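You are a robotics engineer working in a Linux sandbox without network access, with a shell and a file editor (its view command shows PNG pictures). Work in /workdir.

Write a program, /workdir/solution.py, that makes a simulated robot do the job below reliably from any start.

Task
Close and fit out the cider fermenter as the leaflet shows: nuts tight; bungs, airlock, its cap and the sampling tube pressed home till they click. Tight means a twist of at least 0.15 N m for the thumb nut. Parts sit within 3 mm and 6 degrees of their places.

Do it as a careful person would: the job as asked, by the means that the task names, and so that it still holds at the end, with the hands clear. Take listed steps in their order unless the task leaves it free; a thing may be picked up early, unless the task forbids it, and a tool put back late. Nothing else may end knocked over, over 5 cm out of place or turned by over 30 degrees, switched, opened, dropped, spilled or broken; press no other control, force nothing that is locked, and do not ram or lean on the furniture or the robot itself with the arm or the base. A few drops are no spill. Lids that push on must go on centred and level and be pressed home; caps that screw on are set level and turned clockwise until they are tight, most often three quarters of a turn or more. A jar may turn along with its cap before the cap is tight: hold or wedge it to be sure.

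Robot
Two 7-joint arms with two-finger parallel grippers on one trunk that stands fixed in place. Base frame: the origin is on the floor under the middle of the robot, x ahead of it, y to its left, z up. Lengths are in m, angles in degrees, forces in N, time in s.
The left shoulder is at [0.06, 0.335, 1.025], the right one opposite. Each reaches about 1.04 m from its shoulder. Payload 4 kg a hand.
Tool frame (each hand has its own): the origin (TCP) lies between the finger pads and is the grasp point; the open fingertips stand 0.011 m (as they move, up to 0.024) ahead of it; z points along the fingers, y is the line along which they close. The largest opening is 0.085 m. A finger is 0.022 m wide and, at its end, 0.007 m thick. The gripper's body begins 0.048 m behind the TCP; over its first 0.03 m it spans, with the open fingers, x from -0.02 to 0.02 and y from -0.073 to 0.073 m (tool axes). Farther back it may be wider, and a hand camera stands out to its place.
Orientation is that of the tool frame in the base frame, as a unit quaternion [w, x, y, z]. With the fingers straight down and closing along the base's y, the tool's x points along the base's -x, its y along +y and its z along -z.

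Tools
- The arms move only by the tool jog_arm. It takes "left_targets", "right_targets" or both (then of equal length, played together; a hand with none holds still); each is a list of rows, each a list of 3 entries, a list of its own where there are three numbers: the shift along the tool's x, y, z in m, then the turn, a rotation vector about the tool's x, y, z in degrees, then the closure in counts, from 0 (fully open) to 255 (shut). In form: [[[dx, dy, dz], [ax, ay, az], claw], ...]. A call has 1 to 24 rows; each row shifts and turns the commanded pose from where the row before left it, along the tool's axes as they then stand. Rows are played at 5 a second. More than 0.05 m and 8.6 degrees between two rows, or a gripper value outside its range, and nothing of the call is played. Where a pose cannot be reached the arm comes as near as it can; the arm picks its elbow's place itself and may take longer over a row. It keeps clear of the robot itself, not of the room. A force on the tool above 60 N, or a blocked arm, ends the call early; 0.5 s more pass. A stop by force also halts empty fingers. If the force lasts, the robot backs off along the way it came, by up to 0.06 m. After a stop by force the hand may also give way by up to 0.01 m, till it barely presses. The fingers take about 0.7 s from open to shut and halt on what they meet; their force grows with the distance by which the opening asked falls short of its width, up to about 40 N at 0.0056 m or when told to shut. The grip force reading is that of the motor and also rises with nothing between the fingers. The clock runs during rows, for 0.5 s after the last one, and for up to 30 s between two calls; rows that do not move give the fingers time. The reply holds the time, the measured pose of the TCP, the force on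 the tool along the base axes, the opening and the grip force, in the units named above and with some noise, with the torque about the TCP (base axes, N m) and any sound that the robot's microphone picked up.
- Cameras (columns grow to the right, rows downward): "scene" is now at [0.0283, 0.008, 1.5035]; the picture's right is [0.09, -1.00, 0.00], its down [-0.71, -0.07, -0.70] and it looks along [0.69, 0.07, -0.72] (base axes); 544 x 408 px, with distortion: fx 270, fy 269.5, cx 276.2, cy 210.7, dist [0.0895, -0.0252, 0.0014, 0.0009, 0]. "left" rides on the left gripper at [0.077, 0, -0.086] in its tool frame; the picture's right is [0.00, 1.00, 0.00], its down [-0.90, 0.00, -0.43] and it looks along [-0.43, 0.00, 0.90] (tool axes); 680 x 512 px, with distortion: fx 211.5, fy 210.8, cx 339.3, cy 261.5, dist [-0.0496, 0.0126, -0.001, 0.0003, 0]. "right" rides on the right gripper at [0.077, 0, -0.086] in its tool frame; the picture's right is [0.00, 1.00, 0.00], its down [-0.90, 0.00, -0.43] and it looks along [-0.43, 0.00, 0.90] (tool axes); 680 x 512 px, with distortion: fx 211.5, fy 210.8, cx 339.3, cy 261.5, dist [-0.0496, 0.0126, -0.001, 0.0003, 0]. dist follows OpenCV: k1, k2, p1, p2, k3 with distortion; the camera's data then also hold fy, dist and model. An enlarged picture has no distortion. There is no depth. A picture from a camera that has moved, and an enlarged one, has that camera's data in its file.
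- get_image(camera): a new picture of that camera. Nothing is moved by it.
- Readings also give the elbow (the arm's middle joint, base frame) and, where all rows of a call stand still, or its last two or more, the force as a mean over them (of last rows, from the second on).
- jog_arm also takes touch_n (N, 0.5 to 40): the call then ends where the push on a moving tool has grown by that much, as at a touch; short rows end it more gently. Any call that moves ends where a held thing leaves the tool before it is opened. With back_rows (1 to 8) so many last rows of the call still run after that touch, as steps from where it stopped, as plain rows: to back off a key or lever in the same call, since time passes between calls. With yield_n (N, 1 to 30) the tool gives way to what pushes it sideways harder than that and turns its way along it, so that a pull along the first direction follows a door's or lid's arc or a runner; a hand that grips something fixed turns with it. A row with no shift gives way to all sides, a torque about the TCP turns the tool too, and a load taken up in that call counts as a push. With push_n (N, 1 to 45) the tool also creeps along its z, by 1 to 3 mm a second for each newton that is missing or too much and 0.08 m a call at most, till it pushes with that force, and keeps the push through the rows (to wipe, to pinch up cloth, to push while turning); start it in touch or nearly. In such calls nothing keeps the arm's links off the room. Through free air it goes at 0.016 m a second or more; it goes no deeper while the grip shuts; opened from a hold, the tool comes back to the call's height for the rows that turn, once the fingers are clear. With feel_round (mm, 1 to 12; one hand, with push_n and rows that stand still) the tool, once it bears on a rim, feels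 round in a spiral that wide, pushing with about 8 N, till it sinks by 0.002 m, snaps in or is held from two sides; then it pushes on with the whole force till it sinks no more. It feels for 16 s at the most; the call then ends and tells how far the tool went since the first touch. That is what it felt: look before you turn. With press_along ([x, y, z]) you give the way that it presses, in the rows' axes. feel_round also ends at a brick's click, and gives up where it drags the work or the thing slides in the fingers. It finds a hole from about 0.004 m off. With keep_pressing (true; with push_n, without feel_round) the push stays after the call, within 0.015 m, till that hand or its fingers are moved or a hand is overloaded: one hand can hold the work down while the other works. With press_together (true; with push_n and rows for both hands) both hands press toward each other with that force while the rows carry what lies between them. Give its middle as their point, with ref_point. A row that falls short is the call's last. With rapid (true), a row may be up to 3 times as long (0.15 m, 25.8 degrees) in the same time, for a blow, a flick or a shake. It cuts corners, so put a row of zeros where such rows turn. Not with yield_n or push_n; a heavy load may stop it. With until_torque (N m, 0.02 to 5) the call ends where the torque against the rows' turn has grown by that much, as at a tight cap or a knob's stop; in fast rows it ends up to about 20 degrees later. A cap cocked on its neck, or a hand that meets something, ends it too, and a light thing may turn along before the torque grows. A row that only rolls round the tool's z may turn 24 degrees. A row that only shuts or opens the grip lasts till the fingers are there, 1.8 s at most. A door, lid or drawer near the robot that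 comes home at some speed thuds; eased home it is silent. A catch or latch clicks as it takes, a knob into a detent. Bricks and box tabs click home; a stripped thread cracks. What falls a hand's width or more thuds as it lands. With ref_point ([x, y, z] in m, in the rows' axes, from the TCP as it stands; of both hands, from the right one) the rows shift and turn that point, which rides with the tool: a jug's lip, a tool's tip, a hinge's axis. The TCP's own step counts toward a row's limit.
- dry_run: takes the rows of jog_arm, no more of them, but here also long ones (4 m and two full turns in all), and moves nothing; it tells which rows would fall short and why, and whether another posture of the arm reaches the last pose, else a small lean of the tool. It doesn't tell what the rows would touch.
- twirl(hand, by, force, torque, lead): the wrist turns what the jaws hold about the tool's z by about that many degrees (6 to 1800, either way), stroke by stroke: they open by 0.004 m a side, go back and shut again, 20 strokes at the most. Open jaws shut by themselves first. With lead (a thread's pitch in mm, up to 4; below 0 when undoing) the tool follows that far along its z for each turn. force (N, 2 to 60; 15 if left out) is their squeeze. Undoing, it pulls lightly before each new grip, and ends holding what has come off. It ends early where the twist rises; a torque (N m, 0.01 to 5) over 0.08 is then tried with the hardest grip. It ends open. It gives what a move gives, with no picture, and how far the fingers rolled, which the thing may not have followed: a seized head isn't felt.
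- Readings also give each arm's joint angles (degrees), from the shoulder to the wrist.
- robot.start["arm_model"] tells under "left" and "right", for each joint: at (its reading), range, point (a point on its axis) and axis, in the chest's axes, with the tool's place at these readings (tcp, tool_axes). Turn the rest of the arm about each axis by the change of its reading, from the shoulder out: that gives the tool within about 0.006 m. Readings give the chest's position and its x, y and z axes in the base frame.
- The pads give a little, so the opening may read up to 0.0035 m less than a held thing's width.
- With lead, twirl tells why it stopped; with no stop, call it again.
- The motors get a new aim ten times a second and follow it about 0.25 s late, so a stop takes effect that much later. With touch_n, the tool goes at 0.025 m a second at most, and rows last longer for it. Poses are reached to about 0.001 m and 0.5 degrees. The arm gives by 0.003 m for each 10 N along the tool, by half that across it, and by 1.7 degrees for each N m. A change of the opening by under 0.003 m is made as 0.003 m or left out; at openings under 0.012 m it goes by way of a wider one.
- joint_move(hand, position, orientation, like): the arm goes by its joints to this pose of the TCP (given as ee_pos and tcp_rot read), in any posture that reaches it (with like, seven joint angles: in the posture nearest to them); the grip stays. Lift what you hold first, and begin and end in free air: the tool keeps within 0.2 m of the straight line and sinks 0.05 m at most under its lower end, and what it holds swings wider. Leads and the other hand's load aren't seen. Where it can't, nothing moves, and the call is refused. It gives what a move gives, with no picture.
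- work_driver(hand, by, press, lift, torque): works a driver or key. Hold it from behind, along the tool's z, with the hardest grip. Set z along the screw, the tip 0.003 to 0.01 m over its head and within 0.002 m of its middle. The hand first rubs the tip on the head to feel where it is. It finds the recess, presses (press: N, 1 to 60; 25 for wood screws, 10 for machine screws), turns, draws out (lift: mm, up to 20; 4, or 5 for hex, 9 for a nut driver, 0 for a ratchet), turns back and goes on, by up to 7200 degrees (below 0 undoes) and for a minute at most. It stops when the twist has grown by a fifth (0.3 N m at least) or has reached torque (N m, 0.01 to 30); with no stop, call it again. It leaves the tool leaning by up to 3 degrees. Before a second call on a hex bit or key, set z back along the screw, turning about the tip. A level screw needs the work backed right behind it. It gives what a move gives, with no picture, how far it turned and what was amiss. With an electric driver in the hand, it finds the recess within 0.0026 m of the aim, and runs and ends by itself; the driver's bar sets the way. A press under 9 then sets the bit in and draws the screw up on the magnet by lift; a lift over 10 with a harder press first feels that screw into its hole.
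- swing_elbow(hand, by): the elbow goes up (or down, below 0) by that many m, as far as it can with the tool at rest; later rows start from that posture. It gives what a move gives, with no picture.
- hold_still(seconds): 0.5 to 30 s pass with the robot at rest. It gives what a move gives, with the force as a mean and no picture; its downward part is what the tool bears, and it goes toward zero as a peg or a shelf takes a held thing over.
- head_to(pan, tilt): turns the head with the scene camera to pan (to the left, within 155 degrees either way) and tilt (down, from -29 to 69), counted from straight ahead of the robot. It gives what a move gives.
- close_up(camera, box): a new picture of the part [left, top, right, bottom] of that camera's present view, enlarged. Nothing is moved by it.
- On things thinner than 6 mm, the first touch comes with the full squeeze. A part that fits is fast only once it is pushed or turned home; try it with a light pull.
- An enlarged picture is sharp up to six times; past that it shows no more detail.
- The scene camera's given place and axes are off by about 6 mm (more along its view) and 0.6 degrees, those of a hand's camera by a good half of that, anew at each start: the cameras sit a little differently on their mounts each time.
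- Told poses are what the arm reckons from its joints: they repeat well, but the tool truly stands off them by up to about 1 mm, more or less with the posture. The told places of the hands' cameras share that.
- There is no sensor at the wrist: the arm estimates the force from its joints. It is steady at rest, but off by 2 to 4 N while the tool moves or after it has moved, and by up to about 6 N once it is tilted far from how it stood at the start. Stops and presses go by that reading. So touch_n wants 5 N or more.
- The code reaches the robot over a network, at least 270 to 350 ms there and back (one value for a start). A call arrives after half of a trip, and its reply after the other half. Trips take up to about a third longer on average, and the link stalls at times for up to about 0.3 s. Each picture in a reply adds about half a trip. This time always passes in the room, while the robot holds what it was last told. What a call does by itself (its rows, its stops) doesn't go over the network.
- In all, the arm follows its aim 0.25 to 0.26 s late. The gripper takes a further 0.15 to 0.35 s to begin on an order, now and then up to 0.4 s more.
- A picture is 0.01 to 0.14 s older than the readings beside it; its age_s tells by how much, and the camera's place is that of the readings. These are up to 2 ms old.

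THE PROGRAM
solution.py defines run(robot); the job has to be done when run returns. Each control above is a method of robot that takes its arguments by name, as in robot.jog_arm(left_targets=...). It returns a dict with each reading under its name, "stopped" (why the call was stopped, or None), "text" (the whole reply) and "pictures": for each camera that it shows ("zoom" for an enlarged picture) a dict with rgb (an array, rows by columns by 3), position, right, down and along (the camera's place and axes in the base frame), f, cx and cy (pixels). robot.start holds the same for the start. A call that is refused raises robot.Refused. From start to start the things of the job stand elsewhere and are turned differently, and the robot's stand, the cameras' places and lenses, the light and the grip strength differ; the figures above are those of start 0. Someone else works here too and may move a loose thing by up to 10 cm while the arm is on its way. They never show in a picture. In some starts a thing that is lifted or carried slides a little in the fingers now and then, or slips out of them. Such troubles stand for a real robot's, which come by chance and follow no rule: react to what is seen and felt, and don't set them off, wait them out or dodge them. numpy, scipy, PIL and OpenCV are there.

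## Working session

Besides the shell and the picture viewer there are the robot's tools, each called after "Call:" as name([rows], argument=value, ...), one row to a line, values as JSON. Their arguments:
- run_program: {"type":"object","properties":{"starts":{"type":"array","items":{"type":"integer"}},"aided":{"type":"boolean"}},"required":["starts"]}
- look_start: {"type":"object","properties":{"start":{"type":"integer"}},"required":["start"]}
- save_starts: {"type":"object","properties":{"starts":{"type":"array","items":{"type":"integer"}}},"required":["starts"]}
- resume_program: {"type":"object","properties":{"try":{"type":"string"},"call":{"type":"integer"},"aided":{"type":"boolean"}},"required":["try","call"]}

Start 0 reads:
time: 0.0
left_ee_pos: [0.4106, 0.2068, 1.093]
left_tcp_rot: [0.0, 0.001, 1.0, 0.0]
left_wrist_force: [0.0, 0.0, 0.0]
left_wrist_torque: [0.0, 0.0, 0.0]
left_finger_gap: 0.0853
left_grip_force: 0.1
left_joint angles: [1.5, 9.3, -21.2, 88.4, 3.4, 83.0, 157.2]
left_elbow: [0.1262, 0.3339, 1.4401]
right_ee_pos: [0.4317, -0.1583, 1.1048]
right_tcp_rot: [0.0, 0.0, 1.0, 0.0]
right_wrist_force: [0.0, 0.0, 0.0]
right_wrist_torque: [0.0, 0.0, 0.0]
right_finger_gap: 0.0853
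right_grip_force: 0.0
right_joint angles: [-0.3, 16.1, -34.3, 79.7, 9.0, 86.9, 146.6]
right_elbow: [0.1732, -0.3369, 1.43]
chest position: [0.0001, 0.0001, 1.0247]
chest axes: [[1.0, 0.0, 0.0], [0.0, 1.0, 0.0], [0.0, 0.0, 1.0]]
head pan, tilt: [5.4, 45.8]
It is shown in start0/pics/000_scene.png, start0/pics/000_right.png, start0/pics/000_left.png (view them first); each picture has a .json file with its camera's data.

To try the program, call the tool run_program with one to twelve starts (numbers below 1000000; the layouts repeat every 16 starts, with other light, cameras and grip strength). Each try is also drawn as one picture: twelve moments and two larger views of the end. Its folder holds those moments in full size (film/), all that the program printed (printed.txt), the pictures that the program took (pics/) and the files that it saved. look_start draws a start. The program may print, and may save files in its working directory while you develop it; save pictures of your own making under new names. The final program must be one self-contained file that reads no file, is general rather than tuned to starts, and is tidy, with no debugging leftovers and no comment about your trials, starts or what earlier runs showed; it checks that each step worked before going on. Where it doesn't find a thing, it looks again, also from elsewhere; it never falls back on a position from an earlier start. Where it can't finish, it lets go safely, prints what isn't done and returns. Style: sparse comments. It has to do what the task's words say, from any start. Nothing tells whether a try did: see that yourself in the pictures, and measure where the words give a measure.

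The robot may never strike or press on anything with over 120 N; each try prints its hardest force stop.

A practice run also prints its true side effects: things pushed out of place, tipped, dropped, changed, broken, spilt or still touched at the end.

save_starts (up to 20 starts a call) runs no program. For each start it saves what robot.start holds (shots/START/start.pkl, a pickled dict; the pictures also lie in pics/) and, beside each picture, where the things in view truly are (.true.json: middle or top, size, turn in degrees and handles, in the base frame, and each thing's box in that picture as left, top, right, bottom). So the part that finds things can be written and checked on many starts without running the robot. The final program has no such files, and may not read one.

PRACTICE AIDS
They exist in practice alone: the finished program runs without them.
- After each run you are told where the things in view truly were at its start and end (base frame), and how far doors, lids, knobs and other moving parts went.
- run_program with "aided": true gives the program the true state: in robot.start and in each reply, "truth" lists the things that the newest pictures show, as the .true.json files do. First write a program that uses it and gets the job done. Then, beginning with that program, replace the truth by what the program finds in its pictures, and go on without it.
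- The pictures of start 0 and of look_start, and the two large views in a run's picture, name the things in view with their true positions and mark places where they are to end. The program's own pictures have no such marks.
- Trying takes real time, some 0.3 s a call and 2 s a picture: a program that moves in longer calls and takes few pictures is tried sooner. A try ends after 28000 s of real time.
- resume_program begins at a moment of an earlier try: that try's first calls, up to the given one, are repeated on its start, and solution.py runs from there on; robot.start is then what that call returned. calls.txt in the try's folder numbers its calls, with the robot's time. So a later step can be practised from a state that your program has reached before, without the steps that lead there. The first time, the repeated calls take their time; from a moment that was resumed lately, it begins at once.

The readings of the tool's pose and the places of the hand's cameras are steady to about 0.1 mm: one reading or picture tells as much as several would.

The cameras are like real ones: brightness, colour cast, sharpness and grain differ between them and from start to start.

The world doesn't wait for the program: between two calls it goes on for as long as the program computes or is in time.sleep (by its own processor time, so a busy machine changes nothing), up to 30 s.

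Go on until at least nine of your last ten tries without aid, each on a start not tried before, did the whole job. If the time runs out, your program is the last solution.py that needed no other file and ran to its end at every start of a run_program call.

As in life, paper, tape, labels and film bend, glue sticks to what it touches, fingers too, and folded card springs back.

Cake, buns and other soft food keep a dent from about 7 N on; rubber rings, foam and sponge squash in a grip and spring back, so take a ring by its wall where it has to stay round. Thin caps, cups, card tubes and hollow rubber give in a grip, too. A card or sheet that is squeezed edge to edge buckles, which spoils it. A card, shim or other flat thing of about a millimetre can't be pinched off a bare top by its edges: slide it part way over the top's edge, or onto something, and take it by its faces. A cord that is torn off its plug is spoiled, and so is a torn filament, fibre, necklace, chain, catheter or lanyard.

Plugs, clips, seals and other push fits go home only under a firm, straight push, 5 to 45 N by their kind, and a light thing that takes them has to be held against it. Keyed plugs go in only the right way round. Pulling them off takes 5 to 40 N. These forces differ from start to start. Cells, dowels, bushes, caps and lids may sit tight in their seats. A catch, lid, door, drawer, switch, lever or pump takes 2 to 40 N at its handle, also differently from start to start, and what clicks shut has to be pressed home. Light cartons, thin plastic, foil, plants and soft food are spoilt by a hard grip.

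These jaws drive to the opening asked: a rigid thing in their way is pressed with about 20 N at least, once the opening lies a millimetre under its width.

```bash
cd /workdir; ls -laR . | head -50; cat start0/pics/*.json; nproc; free -g; python3 -c "import cv2, scipy, numpy, sys; print(cv2.__version__, scipy.__version__, numpy.__version__, sys.version)"
```

```text
.:
total 16
drwxr-xr-x  4 agent agent 4096 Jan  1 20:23 .
drwxr-xr-x 22 root  root  4096 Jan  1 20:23 ..
drwxr-xr-x  2 agent agent 4096 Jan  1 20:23 pics
drwxr-xr-x  3 agent agent 4096 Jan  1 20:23 start0

./pics:
total 8
drwxr-xr-x 2 agent agent 4096 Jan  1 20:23 .
drwxr-xr-x 4 agent agent 4096 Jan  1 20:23 ..

./start0:
total 12
drwxr-xr-x 3 agent agent 4096 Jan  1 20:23 .
drwxr-xr-x 4 agent agent 4096 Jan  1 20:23 ..
drwxr-xr-x 2 agent agent 4096 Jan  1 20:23 pics

./start0/pics:
total 1284
drwxr-xr-x 2 agent agent   4096 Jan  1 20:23 .
drwxr-xr-x 3 agent agent   4096 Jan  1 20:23 ..
-rw-r--r-- 1 agent agent    271 Jan  1  1970 000_left.json
-rw-r--r-- 1 agent agent 449946 Jan  1  1970 000_left.png
-rw-r--r-- 1 agent agent    274 Jan  1  1970 000_right.json
-rw-r--r-- 1 agent agent 454437 Jan  1  1970 000_right.png
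-rw-r--r-- 1 agent agent    273 Jan  1  1970 000_scene.json
-rw-r--r-- 1 agent agent 386625 Jan  1  1970 000_scene.png
{"position": [0.3338, 0.2061, 1.1793], "right": [0.0014, 1.0, 0.0011], "down": [0.9023, -0.0017, 0.431], "along": [0.431, 0.0004, -0.9023], "f": 211.5, "cx": 339.3, "cy": 261.5, "fy": 210.8, "dist": [-0.0496, 0.0126, -0.001, 0.0003, 0], "model": "radial", "age_s": 0.097}{"position": [0.355, -0.1574, 1.1914], "right": [-0.0007, 1.0, 0.0022], "down": [0.9021, -0.0003, 0.4314], "along": [0.4314, 0.0023, -0.9021], "f": 211.5, "cx": 339.3, "cy": 261.5, "fy": 210.8, "dist": [-0.0496, 0.0126, -0.001, 0.0003, 0], "model": "radial", "age_s": 0.087}{"position": [0.0283, 0.008, 1.5035], "right": [0.0949, -0.9955, 0.0], "down": [-0.7138, -0.068, -0.697], "along": [0.6938, 0.0661, -0.7171], "f": 270.0, "cx": 276.2, "cy": 210.7, "fy": 269.5, "dist": [0.0895, -0.0252, 0.0014, 0.0009, 0], "model": "radial", "age_s": 0.095}2
               total        used        free      shared  buff/cache   available
Mem:               3           0           3           0           0           3
Swap:              0           0           0
4.12.0 1.16.1 2.3.5 3.13.15 (main, Aug  5 2026, 12:25:43) [GCC 15.3.0]
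```

View /workdir/start0/pics/000_scene.png

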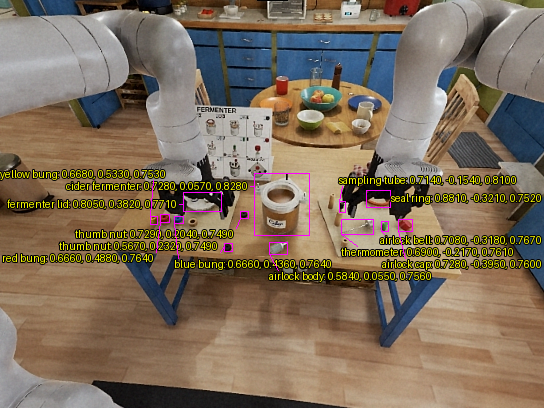

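View /workdir/start0/pics/000_right.png

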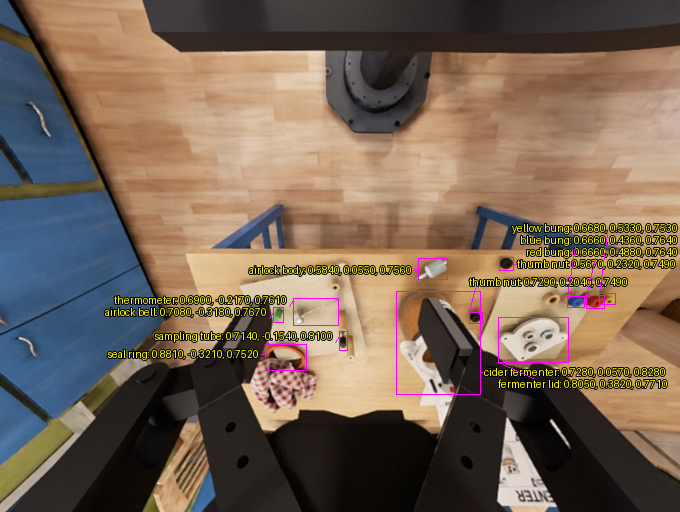

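View /workdir/start0/pics/000_left.png

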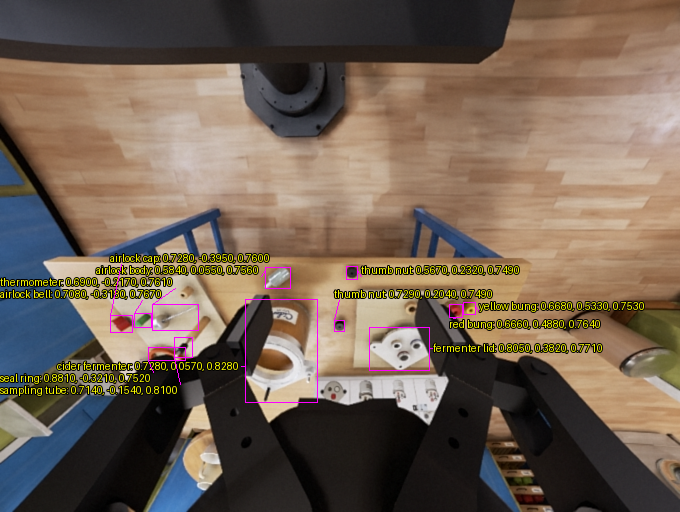

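Call:
save_starts(starts=[0,1,2,3,4,5,6,7,8,9,10,11,12,13,14,15])

```text
shots/0: start.pkl, pics/000_scene.true.json, pics/000_right.true.json, pics/000_left.true.json
shots/1: start.pkl, pics/000_scene.true.json, pics/000_right.true.json, pics/000_left.true.json
shots/2: start.pkl, pics/000_scene.true.json, pics/000_right.true.json, pics/000_left.true.json
shots/3: start.pkl, pics/000_scene.true.json, pics/000_right.true.json, pics/000_left.true.json
shots/4: start.pkl, pics/000_scene.true.json, pics/000_right.true.json, pics/000_left.true.json
shots/5: start.pkl, pics/000_scene.true.json, pics/000_right.true.json, pics/000_left.true.json
shots/6: start.pkl, pics/000_scene.true.json, pics/000_right.true.json, pics/000_left.true.json
shots/7: start.pkl, pics/000_scene.true.json, pics/000_right.true.json, pics/000_left.true.json
shots/8: start.pkl, pics/000_scene.true.json, pics/000_right.true.json, pics/000_left.true.json
shots/9: start.pkl, pics/000_scene.true.json, pics/000_right.true.json, pics/000_left.true.json
shots/10: start.pkl, pics/000_scene.true.json, pics/000_right.true.json, pics/000_left.true.json
shots/11: start.pkl, pics/000_scene.true.json, pics/000_right.true.json, pics/000_left.true.json
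shots/12: start.pkl, pics/000_scene.true.json, pics/000_right.true.json, pics/000_left.true.json
shots/13: start.pkl, pics/000_scene.true.json, pics/000_right.true.json, pics/000_left.true.json
shots/14: start.pkl, pics/000_scene.true.json, pics/000_right.true.json, pics/000_left.true.json
shots/15: start.pkl, pics/000_scene.true.json, pics/000_right.true.json, pics/000_left.true.json
```

```bash
cd /workdir; ls -R shots | head -40; cat shots/0/pics/*scene.true.json
```

```text
shots:
0
1
10
11
12
13
14
15
2
3
4
5
6
7
8
9

shots/0:
pics
start.pkl

shots/0/pics:
000_left.json
000_left.png
000_left.true.json
000_right.json
000_right.png
000_right.true.json
000_scene.json
000_scene.png
000_scene.true.json

shots/1:
pics
start.pkl

shots/1/pics:
000_left.json
000_left.png
{"time_s": 0.0, "things": [{"name": "cider fermenter", "centre": [0.728, 0.057, 0.828], "size": [0.194, 0.164, 0.175], "yaw": -101.0, "tilt": 0, "foot_top_z": [0.74, 0.915], "box": [254, 173, 309, 235]}, {"name": "seal ring", "centre": [0.881, -0.321, 0.752], "size": [0.12, 0.12, 0.009], "yaw": -46.0, "tilt": 8, "foot_top_z": [0.738, 0.767], "box": [366, 190, 390, 207]}, {"name": "fermenter lid", "centre": [0.805, 0.382, 0.771], "size": [0.194, 0.159, 0.019], "yaw": -90.0, "tilt": 0, "foot_top_z": [0.762, 0.781], "box": [183, 192, 221, 211]}, {"name": "airlock bell", "centre": [0.708, -0.318, 0.767], "size": [0.019, 0.019, 0.034], "yaw": 42.0, "tilt": 0, "foot_top_z": [0.75, 0.784], "box": [381, 221, 388, 231]}, {"name": "thermometer", "centre": [0.69, -0.217, 0.761], "size": [0.038, 0.038, 0.116], "yaw": 20.0, "tilt": 81, "foot_top_z": [0.729, 0.794], "box": [341, 219, 373, 234]}, {"name": "thumb nut", "centre": [0.729, 0.204, 0.749], "size": [0.027, 0.027, 0.018], "yaw": 153.0, "tilt": 0, "foot_top_z":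 [0.74, 0.758], "box": [240, 211, 248, 218]}, {"name": "thumb nut", "centre": [0.567, 0.232, 0.749], "size": [0.027, 0.027, 0.018], "yaw": 67.0, "tilt": 0, "foot_top_z": [0.74, 0.758], "box": [224, 243, 232, 251]}, {"name": "red bung", "centre": [0.666, 0.488, 0.764], "size": [0.03, 0.03, 0.027], "yaw": -90.0, "tilt": 0, "foot_top_z": [0.751, 0.778], "box": [160, 214, 169, 222]}, {"name": "blue bung", "centre": [0.666, 0.436, 0.764], "size": [0.026, 0.026, 0.027], "yaw": -90.0, "tilt": 0, "foot_top_z": [0.751, 0.778], "box": [174, 216, 183, 223]}, {"name": "yellow bung", "centre": [0.668, 0.533, 0.753], "size": [0.023, 0.023, 0.027], "yaw": 108.0, "tilt": 0, "foot_top_z": [0.74, 0.767], "box": [150, 216, 157, 224]}, {"name": "airlock body", "centre": [0.584, 0.055, 0.756], "size": [0.032, 0.032, 0.074], "yaw": -51.0, "tilt": 90, "foot_top_z": [0.74, 0.772], "box": [269, 242, 287, 254]}, {"name": "airlock cap", "centre": [0.728, -0.395, 0.76], "size": [0.039, 0.039, 0.024], "yaw": -177.0, "tilt": 27, "foot_top_z": [0.738, 0.781], "box": [398, 219, 412, 231]}, {"name": "sampling tube", "centre": [0.714, -0.154, 0.81], "size": [0.016, 0.016, 0.12], "yaw": -76.0, "tilt": 0, "foot_top_z": [0.75, 0.87], "box": [339, 201, 345, 212]}]}
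```

```bash
cd /workdir; python3 -c "
import json,pickle
for s in range(16):
    d={}
    print('---',s)
    seen=[]
    for c in ['scene','left','right']:
        for t in json.load(open(f'shots/{s}/pics/000_{c}.true.json'))['things']:
            k=(t['name'],tuple(t['centre']))
            if k in seen: continue
            seen.append(k)
            print('  %-18s'%t['name'],t['centre'],t['size'],t['yaw'],t['tilt'],t['foot_top_z'], {k:v for k,v in t.items() if k not in ('name','centre','size','yaw','tilt','foot_top_z','box')})
" > /tmp/all.txt; head -130 /tmp/all.txt
python3 -c "
import pickle
d=pickle.load(open('/workdir/shots/0/start.pkl','rb'))
for k,v in d.items():
    if k!='pictures': print(k,':',v)
print({k:{a:(b if a!='rgb' else b.shape) for a,b in v.items()} for k,v in d['pictures'].items()})
"
```

```text
--- 0
  cider fermenter    [0.728, 0.057, 0.828] [0.194, 0.164, 0.175] -101.0 0 [0.74, 0.915] {}
  seal ring          [0.881, -0.321, 0.752] [0.12, 0.12, 0.009] -46.0 8 [0.738, 0.767] {}
  fermenter lid      [0.805, 0.382, 0.771] [0.194, 0.159, 0.019] -90.0 0 [0.762, 0.781] {}
  airlock bell       [0.708, -0.318, 0.767] [0.019, 0.019, 0.034] 42.0 0 [0.75, 0.784] {}
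  thermometer        [0.69, -0.217, 0.761] [0.038, 0.038, 0.116] 20.0 81 [0.729, 0.794] {}
  thumb nut          [0.729, 0.204, 0.749] [0.027, 0.027, 0.018] 153.0 0 [0.74, 0.758] {}
  thumb nut          [0.567, 0.232, 0.749] [0.027, 0.027, 0.018] 67.0 0 [0.74, 0.758] {}
  red bung           [0.666, 0.488, 0.764] [0.03, 0.03, 0.027] -90.0 0 [0.751, 0.778] {}
  blue bung          [0.666, 0.436, 0.764] [0.026, 0.026, 0.027] -90.0 0 [0.751, 0.778] {}
  yellow bung        [0.668, 0.533, 0.753] [0.023, 0.023, 0.027] 108.0 0 [0.74, 0.767] {}
  airlock body       [0.584, 0.055, 0.756] [0.032, 0.032, 0.074] -51.0 90 [0.74, 0.772] {}
  airlock cap        [0.728, -0.395, 0.76] [0.039, 0.039, 0.024] -177.0 27 [0.738, 0.781] {}
  sampling tube      [0.714, -0.154, 0.81] [0.016, 0.016, 0.12] -76.0 0 [0.75, 0.87] {}
--- 1
  cider fermenter    [0.692, 0.041, 0.828] [0.194, 0.164, 0.175] -86.0 0 [0.74, 0.915] {}
  seal ring          [0.81, -0.364, 0.754] [0.12, 0.12, 0.009] -129.0 0 [0.75, 0.759] {}
  fermenter lid      [0.762, 0.312, 0.771] [0.194, 0.159, 0.019] -100.0 0 [0.762, 0.781] {}
  airlock bell       [0.593, -0.381, 0.767] [0.019, 0.019, 0.034] 160.0 0 [0.75, 0.784] {}
  thermometer        [0.805, -0.183, 0.756] [0.038, 0.038, 0.116] 105.0 86 [0.733, 0.779] {}
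  thumb nut          [0.515, 0.223, 0.749] [0.027, 0.027, 0.018] -151.0 0 [0.74, 0.758] {}
  thumb nut          [0.543, -0.048, 0.749] [0.027, 0.027, 0.018] 94.0 0 [0.74, 0.758] {}
  red bung           [0.644, 0.441, 0.764] [0.03, 0.03, 0.027] -100.0 0 [0.751, 0.778] {}
  blue bung          [0.635, 0.39, 0.764] [0.026, 0.026, 0.027] -100.0 0 [0.751, 0.778] {}
  yellow bung        [0.63, 0.486, 0.753] [0.023, 0.023, 0.027] 0.0 0 [0.74, 0.767] {}
  airlock body       [0.68, -0.164, 0.766] [0.032, 0.032, 0.074] -63.0 90 [0.747, 0.785] {}
  airlock cap        [0.656, -0.347, 0.762] [0.039, 0.039, 0.024] 173.0 0 [0.75, 0.774] {}
  sampling tube      [0.726, -0.209, 0.81] [0.016, 0.016, 0.12] -100.0 0 [0.75, 0.87] {}
  airlock board      [0.709, -0.303, 0.78] [0.27, 0.28, 0.08] -100.0 0 [0.74, 0.82] {}
--- 2
  cider fermenter    [0.68, -0.015, 0.828] [0.194, 0.164, 0.175] -76.0 0 [0.74, 0.915] {}
  seal ring          [0.814, -0.378, 0.754] [0.12, 0.12, 0.009] -31.0 0 [0.75, 0.759] {}
  fermenter lid      [0.751, 0.336, 0.771] [0.194, 0.159, 0.019] -87.0 0 [0.762, 0.781] {}
  airlock bell       [0.632, -0.346, 0.767] [0.019, 0.019, 0.034] -174.0 0 [0.75, 0.784] {}
  thermometer        [0.904, -0.285, 0.798] [0.038, 0.038, 0.116] -151.0 180 [0.74, 0.856] {}
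  thumb nut          [0.516, 0.272, 0.749] [0.027, 0.027, 0.018] -58.0 0 [0.74, 0.758] {}
  thumb nut          [0.574, 0.154, 0.749] [0.027, 0.027, 0.018] 80.0 0 [0.74, 0.758] {}
  red bung           [0.607, 0.433, 0.764] [0.03, 0.03, 0.027] -87.0 0 [0.751, 0.778] {}
  blue bung          [0.61, 0.381, 0.764] [0.026, 0.026, 0.027] -87.0 0 [0.751, 0.778] {}
  yellow bung        [0.698, 0.48, 0.753] [0.023, 0.023, 0.027] -133.0 0 [0.74, 0.767] {}
  airlock body       [0.835, -0.253, 0.763] [0.032, 0.032, 0.074] -31.0 107 [0.734, 0.793] {}
  airlock cap        [0.56, -0.347, 0.762] [0.039, 0.039, 0.024] -54.0 0 [0.75, 0.774] {}
  sampling tube      [0.686, -0.199, 0.81] [0.016, 0.016, 0.12] -91.0 0 [0.75, 0.87] {}
--- 3
  cider fermenter    [0.665, 0.078, 0.828] [0.194, 0.164, 0.175] -84.0 0 [0.74, 0.915] {}
  seal ring          [0.812, -0.285, 0.754] [0.12, 0.12, 0.009] 66.0 9 [0.736, 0.772] {}
  fermenter lid      [0.744, 0.375, 0.771] [0.194, 0.159, 0.019] -90.0 0 [0.762, 0.781] {}
  airlock bell       [0.624, -0.249, 0.767] [0.019, 0.019, 0.034] -110.0 0 [0.75, 0.784] {}
  thermometer        [0.727, -0.146, 0.756] [0.038, 0.038, 0.116] -162.0 86 [0.733, 0.779] {}
  thumb nut          [0.815, 0.202, 0.749] [0.027, 0.027, 0.018] 143.0 0 [0.74, 0.758] {}
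  thumb nut          [0.521, 0.191, 0.749] [0.027, 0.027, 0.018] 28.0 0 [0.74, 0.758] {}
  red bung           [0.605, 0.48, 0.764] [0.03, 0.03, 0.027] -90.0 0 [0.751, 0.778] {}
  blue bung          [0.605, 0.428, 0.764] [0.026, 0.026, 0.027] -90.0 0 [0.751, 0.778] {}
  yellow bung        [0.548, 0.541, 0.753] [0.023, 0.023, 0.027] -120.0 0 [0.74, 0.767] {}
  airlock body       [0.84, -0.066, 0.756] [0.032, 0.032, 0.074] 88.0 90 [0.74, 0.772] {}
  airlock cap        [0.608, -0.377, 0.762] [0.039, 0.039, 0.024] 57.0 0 [0.75, 0.774] {}
  sampling tube      [0.66, -0.172, 0.81] [0.016, 0.016, 0.12] -86.0 0 [0.75, 0.87] {}
  airlock board      [0.668, -0.267, 0.78] [0.27, 0.28, 0.08] -86.0 0 [0.74, 0.82] {}
  lid board          [0.7, 0.375, 0.752] [0.27, 0.28, 0.025] -90.0 0 [0.74, 0.765] {}
--- 4
  cider fermenter    [0.706, 0.022, 0.828] [0.194, 0.164, 0.175] -90.0 0 [0.74, 0.915] {}
  seal ring          [0.809, -0.425, 0.754] [0.12, 0.12, 0.009] -126.0 9 [0.738, 0.769] {}
  fermenter lid      [0.752, 0.336, 0.771] [0.194, 0.159, 0.019] -90.0 0 [0.762, 0.781] {}
  airlock bell       [0.637, -0.374, 0.767] [0.019, 0.019, 0.034] -111.0 0 [0.75, 0.784] {}
  thermometer        [0.844, -0.281, 0.76] [0.038, 0.038, 0.116] -24.0 80 [0.727, 0.792] {}
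  thumb nut          [0.519, 0.215, 0.749] [0.027, 0.027, 0.018] 135.0 0 [0.74, 0.758] {}
  thumb nut          [0.69, 0.159, 0.749] [0.027, 0.027, 0.018] 111.0 0 [0.74, 0.758] {}
  red bung           [0.612, 0.44, 0.764] [0.03, 0.03, 0.027] -90.0 0 [0.751, 0.778] {}
  blue bung          [0.613, 0.388, 0.764] [0.026, 0.026, 0.027] -90.0 0 [0.751, 0.778] {}
  yellow bung        [0.549, 0.306, 0.753] [0.023, 0.023, 0.027] 37.0 0 [0.74, 0.767] {}
  airlock body       [0.58, 0.105, 0.756] [0.032, 0.032, 0.074] -153.0 90 [0.74, 0.772] {}
  airlock cap        [0.587, -0.324, 0.762] [0.039, 0.039, 0.024] 80.0 0 [0.75, 0.774] {}
  sampling tube      [0.721, -0.214, 0.81] [0.016, 0.016, 0.12] -96.0 0 [0.75, 0.87] {}
  airlock board      [0.711, -0.309, 0.78] [0.27, 0.28, 0.08] -96.0 0 [0.74, 0.82] {}
--- 5
  cider fermenter    [0.668, 0.11, 0.828] [0.194, 0.164, 0.175] -92.0 0 [0.74, 0.915] {}
  seal ring          [0.809, -0.214, 0.754] [0.12, 0.12, 0.009] -177.0 0 [0.75, 0.759] {}
  fermenter lid      [0.775, 0.407, 0.771] [0.194, 0.159, 0.019] -97.0 0 [0.762, 0.781] {}
  airlock bell       [0.746, -0.335, 0.757] [0.019, 0.019, 0.034] -105.0 0 [0.74, 0.774] {}
  thermometer        [0.638, 0.007, 0.798] [0.038, 0.038, 0.116] 37.0 180 [0.74, 0.856] {}
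  thumb nut          [0.605, 0.275, 0.749] [0.027, 0.027, 0.018] -21.0 0 [0.74, 0.758] {}
  thumb nut          [0.724, 0.261, 0.751] [0.027, 0.027, 0.018] 179.0 45 [0.732, 0.769] {}
  red bung           [0.651, 0.529, 0.764] [0.03, 0.03, 0.027] -97.0 0 [0.751, 0.778] {}
  blue bung          [0.644, 0.478, 0.764] [0.026, 0.026, 0.027] -97.0 0 [0.751, 0.778] {}
  yellow bung        [0.535, 0.549, 0.753] [0.023, 0.023, 0.027] 33.0 0 [0.74, 0.767] {}
  airlock body       [0.755, -0.04, 0.766] [0.032, 0.032, 0.074] -119.0 90 [0.747, 0.785] {}
  airlock cap        [0.553, -0.265, 0.762] [0.039, 0.039, 0.024] 100.0 0 [0.75, 0.775] {}
  sampling tube      [0.702, -0.061, 0.81] [0.016, 0.016, 0.12] -95.0 0 [0.75, 0.87] {}
  airlock board      [0.694, -0.156, 0.78] [0.27, 0.28, 0.08] -95.0 0 [0.74, 0.82] {}
--- 6
  cider fermenter    [0.692, 0.095, 0.828] [0.194, 0.164, 0.175] -85.0 0 [0.74, 0.915] {}
  seal ring          [0.792, -0.272, 0.754] [0.12, 0.12, 0.009] -108.0 0 [0.75, 0.759] {}
  fermenter lid      [0.751, 0.363, 0.771] [0.194, 0.159, 0.019] -90.0 0 [0.762, 0.781] {}
  airlock bell       [0.535, -0.228, 0.757] [0.019, 0.019, 0.034] 154.0 0 [0.74, 0.774] {}
  thermometer        [0.741, -0.197, 0.808] [0.038, 0.038, 0.116] 125.0 180 [0.75, 0.866] {}
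  thumb nut          [0.523, 0.284, 0.749] [0.027, 0.027, 0.018] 114.0 0 [0.74, 0.758] {}
  thumb nut          [0.749, 0.233, 0.759] [0.027, 0.027, 0.018] 22.0 0 [0.75, 0.768] {}
  red bung           [0.613, 0.469, 0.764] [0.03, 0.03, 0.027] -90.0 0 [0.751, 0.778] {}
  blue bung          [0.612, 0.417, 0.764] [0.026, 0.026, 0.027] -90.0 0 [0.751, 0.778] {}
  yellow bung        [0.661, 0.513, 0.753] [0.023, 0.023, 0.027] -153.0 0 [0.74, 0.767] {}
  airlock body       [0.571, 0.073, 0.756] [0.032, 0.032, 0.074] -35.0 90 [0.74, 0.772] {}
  airlock cap        [0.618, -0.23, 0.762] [0.039, 0.039, 0.024] 47.0 0 [0.75, 0.774] {}
  sampling tube      [0.688, -0.143, 0.81] [0.016, 0.016, 0.12] -90.0 0 [0.75, 0.87] {}
  airlock board      [0.688, -0.238, 0.78] [0.27, 0.28, 0.08] -90.0 0 [0.74, 0.82] {}
--- 7
  cider fermenter    [0.676, 0.001, 0.828] [0.194, 0.164, 0.175] -108.0 0 [0.74, 0.915] {}
  seal ring          [0.822, -0.328, 0.754] [0.12, 0.12, 0.009] -103.0 0 [0.75, 0.759] {}
  fermenter lid      [0.772, 0.336, 0.771] [0.194, 0.159, 0.019] -88.0 0 [0.762, 0.781] {}
  airlock bell       [0.565, -0.293, 0.767] [0.019, 0.019, 0.034] -141.0 0 [0.75, 0.784] {}
  thermometer        [0.831, -0.225, 0.761] [0.038, 0.038, 0.116] -22.0 70 [0.718, 0.804] {}
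  thumb nut          [0.514, 0.066, 0.749] [0.027, 0.027, 0.018] 106.0 0 [0.74, 0.758] {}
  thumb nut          [0.558, 0.164, 0.749] [0.027, 0.027, 0.018] -61.0 0 [0.74, 0.758] {}
  red bung           [0.629, 0.437, 0.764] [0.03, 0.03, 0.027] -88.0 0 [0.751, 0.778] {}
  blue bung          [0.631, 0.385, 0.764] [0.026, 0.026, 0.027] -88.0 0 [0.751, 0.778] {}
  yellow bung        [0.586, 0.511, 0.753] [0.023, 0.023, 0.027] 147.0 0 [0.74, 0.767] {}
  airlock body       [0.579, -0.217, 0.766] [0.032, 0.032, 0.074] 56.0 90 [0.743, 0.788] {}
  airlock cap        [0.618, -0.339, 0.762] [0.039, 0.039, 0.024] -95.0 0 [0.75, 0.774] {}
  sampling tube      [0.678, -0.183, 0.81] [0.016, 0.016, 0.12] -86.0 0 [0.75, 0.87] {}
  lid board          [0.728, 0.335, 0.752] [0.27, 0.28, 0.025] -88.0 0 [0.74, 0.765] {}
--- 8
  cider fermenter    [0.676, 0.032, 0.828] [0.194, 0.164, 0.175] -80.0 0 [0.74, 0.915] {}
  seal ring          [0.769, -0.368, 0.754] [0.12, 0.12, 0.009] 172.0 0 [0.75, 0.759] {}
  fermenter lid      [0.739, 0.329, 0.771] [0.194, 0.159, 0.019] -90.0 0 [0.762, 0.781] {}
  airlock bell       [0.631, -0.389, 0.767] [0.019, 0.019, 0.034] 44.0 0 [0.75, 0.784] {}
  thermometer        [0.563, -0.222, 0.808] [0.038, 0.038, 0.116] 133.0 180 [0.75, 0.866] {}
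  thumb nut          [0.808, 0.152, 0.749] [0.027, 0.027, 0.018] 3.0 0 [0.74, 0.758] {}
  thumb nut          [0.596, 0.184, 0.75] [0.027, 0.027, 0.018] 41.0 15 [0.737, 0.764] {}
  red bung           [0.6, 0.434, 0.764] [0.03, 0.03, 0.027] -90.0 0 [0.751, 0.778] {}
  blue bung          [0.6, 0.382, 0.764] [0.026, 0.026, 0.027] -90.0 0 [0.751, 0.778] {}
  yellow bung        [0.521, 0.393, 0.753] [0.023, 0.023, 0.027] -150.0 0 [0.74, 0.767] {}
stopped : None
text : time: 0.0
left_ee_pos: [0.4106, 0.2068, 1.093]
left_tcp_rot: [0.0, 0.001, 1.0, 0.0]
left_wrist_force: [0.0, 0.0, 0.0]
left_wrist_torque: [0.0, 0.0, 0.0]
left_finger_gap: 0.0853
left_grip_force: 0.1
left_joint angles: [1.5, 9.3, -21.2, 88.4, 3.4, 83.0, 157.2]
left_elbow: [0.1262, 0.3339, 1.4401]
right_ee_pos: [0.4317, -0.1583, 1.1048]
right_tcp_rot: [0.0, 0.0, 1.0, 0.0]
right_wrist_force: [0.0, 0.0, 0.0]
right_wrist_torque: [0.0, 0.0, 0.0]
right_finger_gap: 0.0853
right_grip_force: 0.0
right_joint angles: [-0.3, 16.1, -34.3, 79.7, 9.0, 86.9, 146.6]
right_elbow: [0.1732, -0.3369, 1.43]
chest position: [0.0001, 0.0001, 1.0247]
chest axes: [[1.0, 0.0, 0.0], [0.0, 1.0, 0.0], [0.0, 0.0, 1.0]]
head pan, tilt: [5.4, 45.8]
time : 0.0
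left_ee_pos : [0.4106, 0.2068, 1.093]
left_tcp_rot : [0.0, 0.001, 1.0, 0.0]
left_wrist_force : [0.0, 0.0, 0.0]
left_wrist_torque : [0.0, 0.0, 0.0]
left_finger_gap : 0.0853
left_grip_force : 0.1
left_joint angles : [1.5, 9.3, -21.2, 88.4, 3.4, 83.0, 157.2]
left_elbow : [0.1262, 0.3339, 1.4401]
right_ee_pos : [0.4317, -0.1583, 1.1048]
right_tcp_rot : [0.0, 0.0, 1.0, 0.0]
right_wrist_force : [0.0, 0.0, 0.0]
right_wrist_torque : [0.0, 0.0, 0.0]
right_finger_gap : 0.0853
right_grip_force : 0.0
right_joint angles : [-0.3, 16.1, -34.3, 79.7, 9.0, 86.9, 146.6]
right_elbow : [0.1732, -0.3369, 1.43]
chest position : [0.0001, 0.0001, 1.0247]
chest axes : [[1.0, 0.0, 0.0], [0.0, 1.0, 0.0], [0.0, 0.0, 1.0]]
head pan, tilt : [5.4, 45.8]
arm_model : {'left': {'at': [1.47, 9.26, -21.22, 88.37, 3.36, 83.02, 157.23], 'range': [[-175.0, 175.0], [-126.0, 126.0], [-175.0, 175.0], [2.0, 145.0], [-175.0, 175.0], [-117.0, 117.0], [-175.0, 175.0]], 'point': [[0.06, 0.33, -0.1284], [0.0601, 0.3354, 0.0], [0.0942, 0.3409, 0.2076], [0.1256, 0.3341, 0.4156], [0.3138, 0.2479, 0.3906], [0.4106, 0.2069, 0.3777], [0.4105, 0.2068, 0.2102]], 'axis': [[0.0, 0.0, -1.0], [0.0257, 0.9997, 0.0], [0.1609, -0.0041, 0.987], [0.381, 0.9227, -0.0583], [0.9147, -0.3854, -0.1219], [0.3883, 0.9216, -0.0002], [-0.0003, 0.0, -1.0]], 'slides': [False, False, False, False, False, False, False], 'tcp': [0.4105, 0.2068, 0.0682], 'tool_axes': [[-1.0, 0.0013, 0.0003], [0.0013, 1.0, 0.0], [-0.0003, 0.0, -1.0]]}, 'right': {'at': [-0.3, 16.09, -34.28, 79.68, 8.96, 86.93, 146.64], 'range': [[-175.0, 175.0], [-126.0, 126.0], [-175.0, 175.0], [2.0, 145.0], [-175.0, 175.0], [-117.0, 117.0], [-175.0, 175.0]], 'point': [[0.06, -0.33, -0.1284], [0.06, -0.3354, 0.0], [0.1182, -0.3421, 0.2021], [0.1731, -0.3371, 0.4053], [0.3435, -0.2172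, 0.3952], [0.4317, -0.1588, 0.3895], [0.4316, -0.1586, 0.2221]], 'axis': [[0.0, 0.0, 1.0], [0.0053, 1.0, 0.0], [-0.2772, 0.0015, -0.9608], [-0.5368, 0.8291, 0.1561], [-0.8336, -0.5497, 0.0532], [-0.5505, 0.8348, 0.0006], [0.0001, -0.0007, 1.0]], 'slides': [False, False, False, False, False, False, False], 'tcp': [0.4316, -0.1585, 0.08], 'tool_axes': [[-1.0, -0.0007, 0.0001], [-0.0007, 1.0, 0.0007], [-0.0001, 0.0007, -1.0]]}}
{'scene': {'position': array([0.0283, 0.008 , 1.5035]), 'right': array([ 0.0949, -0.9955,  0.    ]), 'down': array([-0.7138, -0.068 , -0.697 ]), 'along': array([ 0.6938,  0.0661, -0.7171]), 'f': 270.0, 'cx': 276.2, 'cy': 210.7, 'fy': 269.5, 'dist': array([ 0.0895, -0.0252,  0.0014,  0.0009,  0.    ]), 'model': 'radial', 'age_s': 0.095, 'rgb': (408, 544, 3)}, 'right': {'position': array([ 0.355 , -0.1574,  1.1914]), 'right': array([-7.0e-04,  1.0e+00,  2.2e-03]), 'down': array([ 9.021e-01, -3.000e-04,  4.314e-01]), 'along': array([ 0.4314,  0.0023, -0.9021]), 'f': 211.5, 'cx': 339.3, 'cy': 261.5, 'fy': 210.8, 'dist': array([-0.0496,  0.0126, -0.001 ,  0.0003,  0.    ]), 'model': 'radial', 'age_s': 0.087, 'rgb': (512, 680, 3)}, 'left': {'position': array([0.3338, 0.2061, 1.1793]), 'right': array([0.0014, 1.    , 0.0011]), 'down': array([ 0.9023, -0.0017,  0.431 ]), 'along': array([ 4.310e-01,  4.000e-04, -9.023e-01]), 'f': 211.5, 'cx': 339.3, 'cy': 261.5, 'fy': 210.8, 'dist': array([-0.0496,  0.0126, -0.001 ,  0.0003,  0.    ]), 'model': 'radial', 'age_s': 0.097, 'rgb': (512, 680, 3)}}
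```

```bash
cd /workdir; python3 -c "
import cv2,numpy as np
ims=[]
for s in range(16):
    im=cv2.imread(f'shots/{s}/pics/000_scene.png')[70:300,110:450]
    ims.append(cv2.resize(im,None,fx=1.45,fy=1.45,interpolation=cv2.INTER_CUBIC))
cv2.imwrite('/tmp/m.png',np.vstack([np.hstack(ims[i*4:i*4+4]) for i in range(4)]))
"
```

```text
(no output)
```

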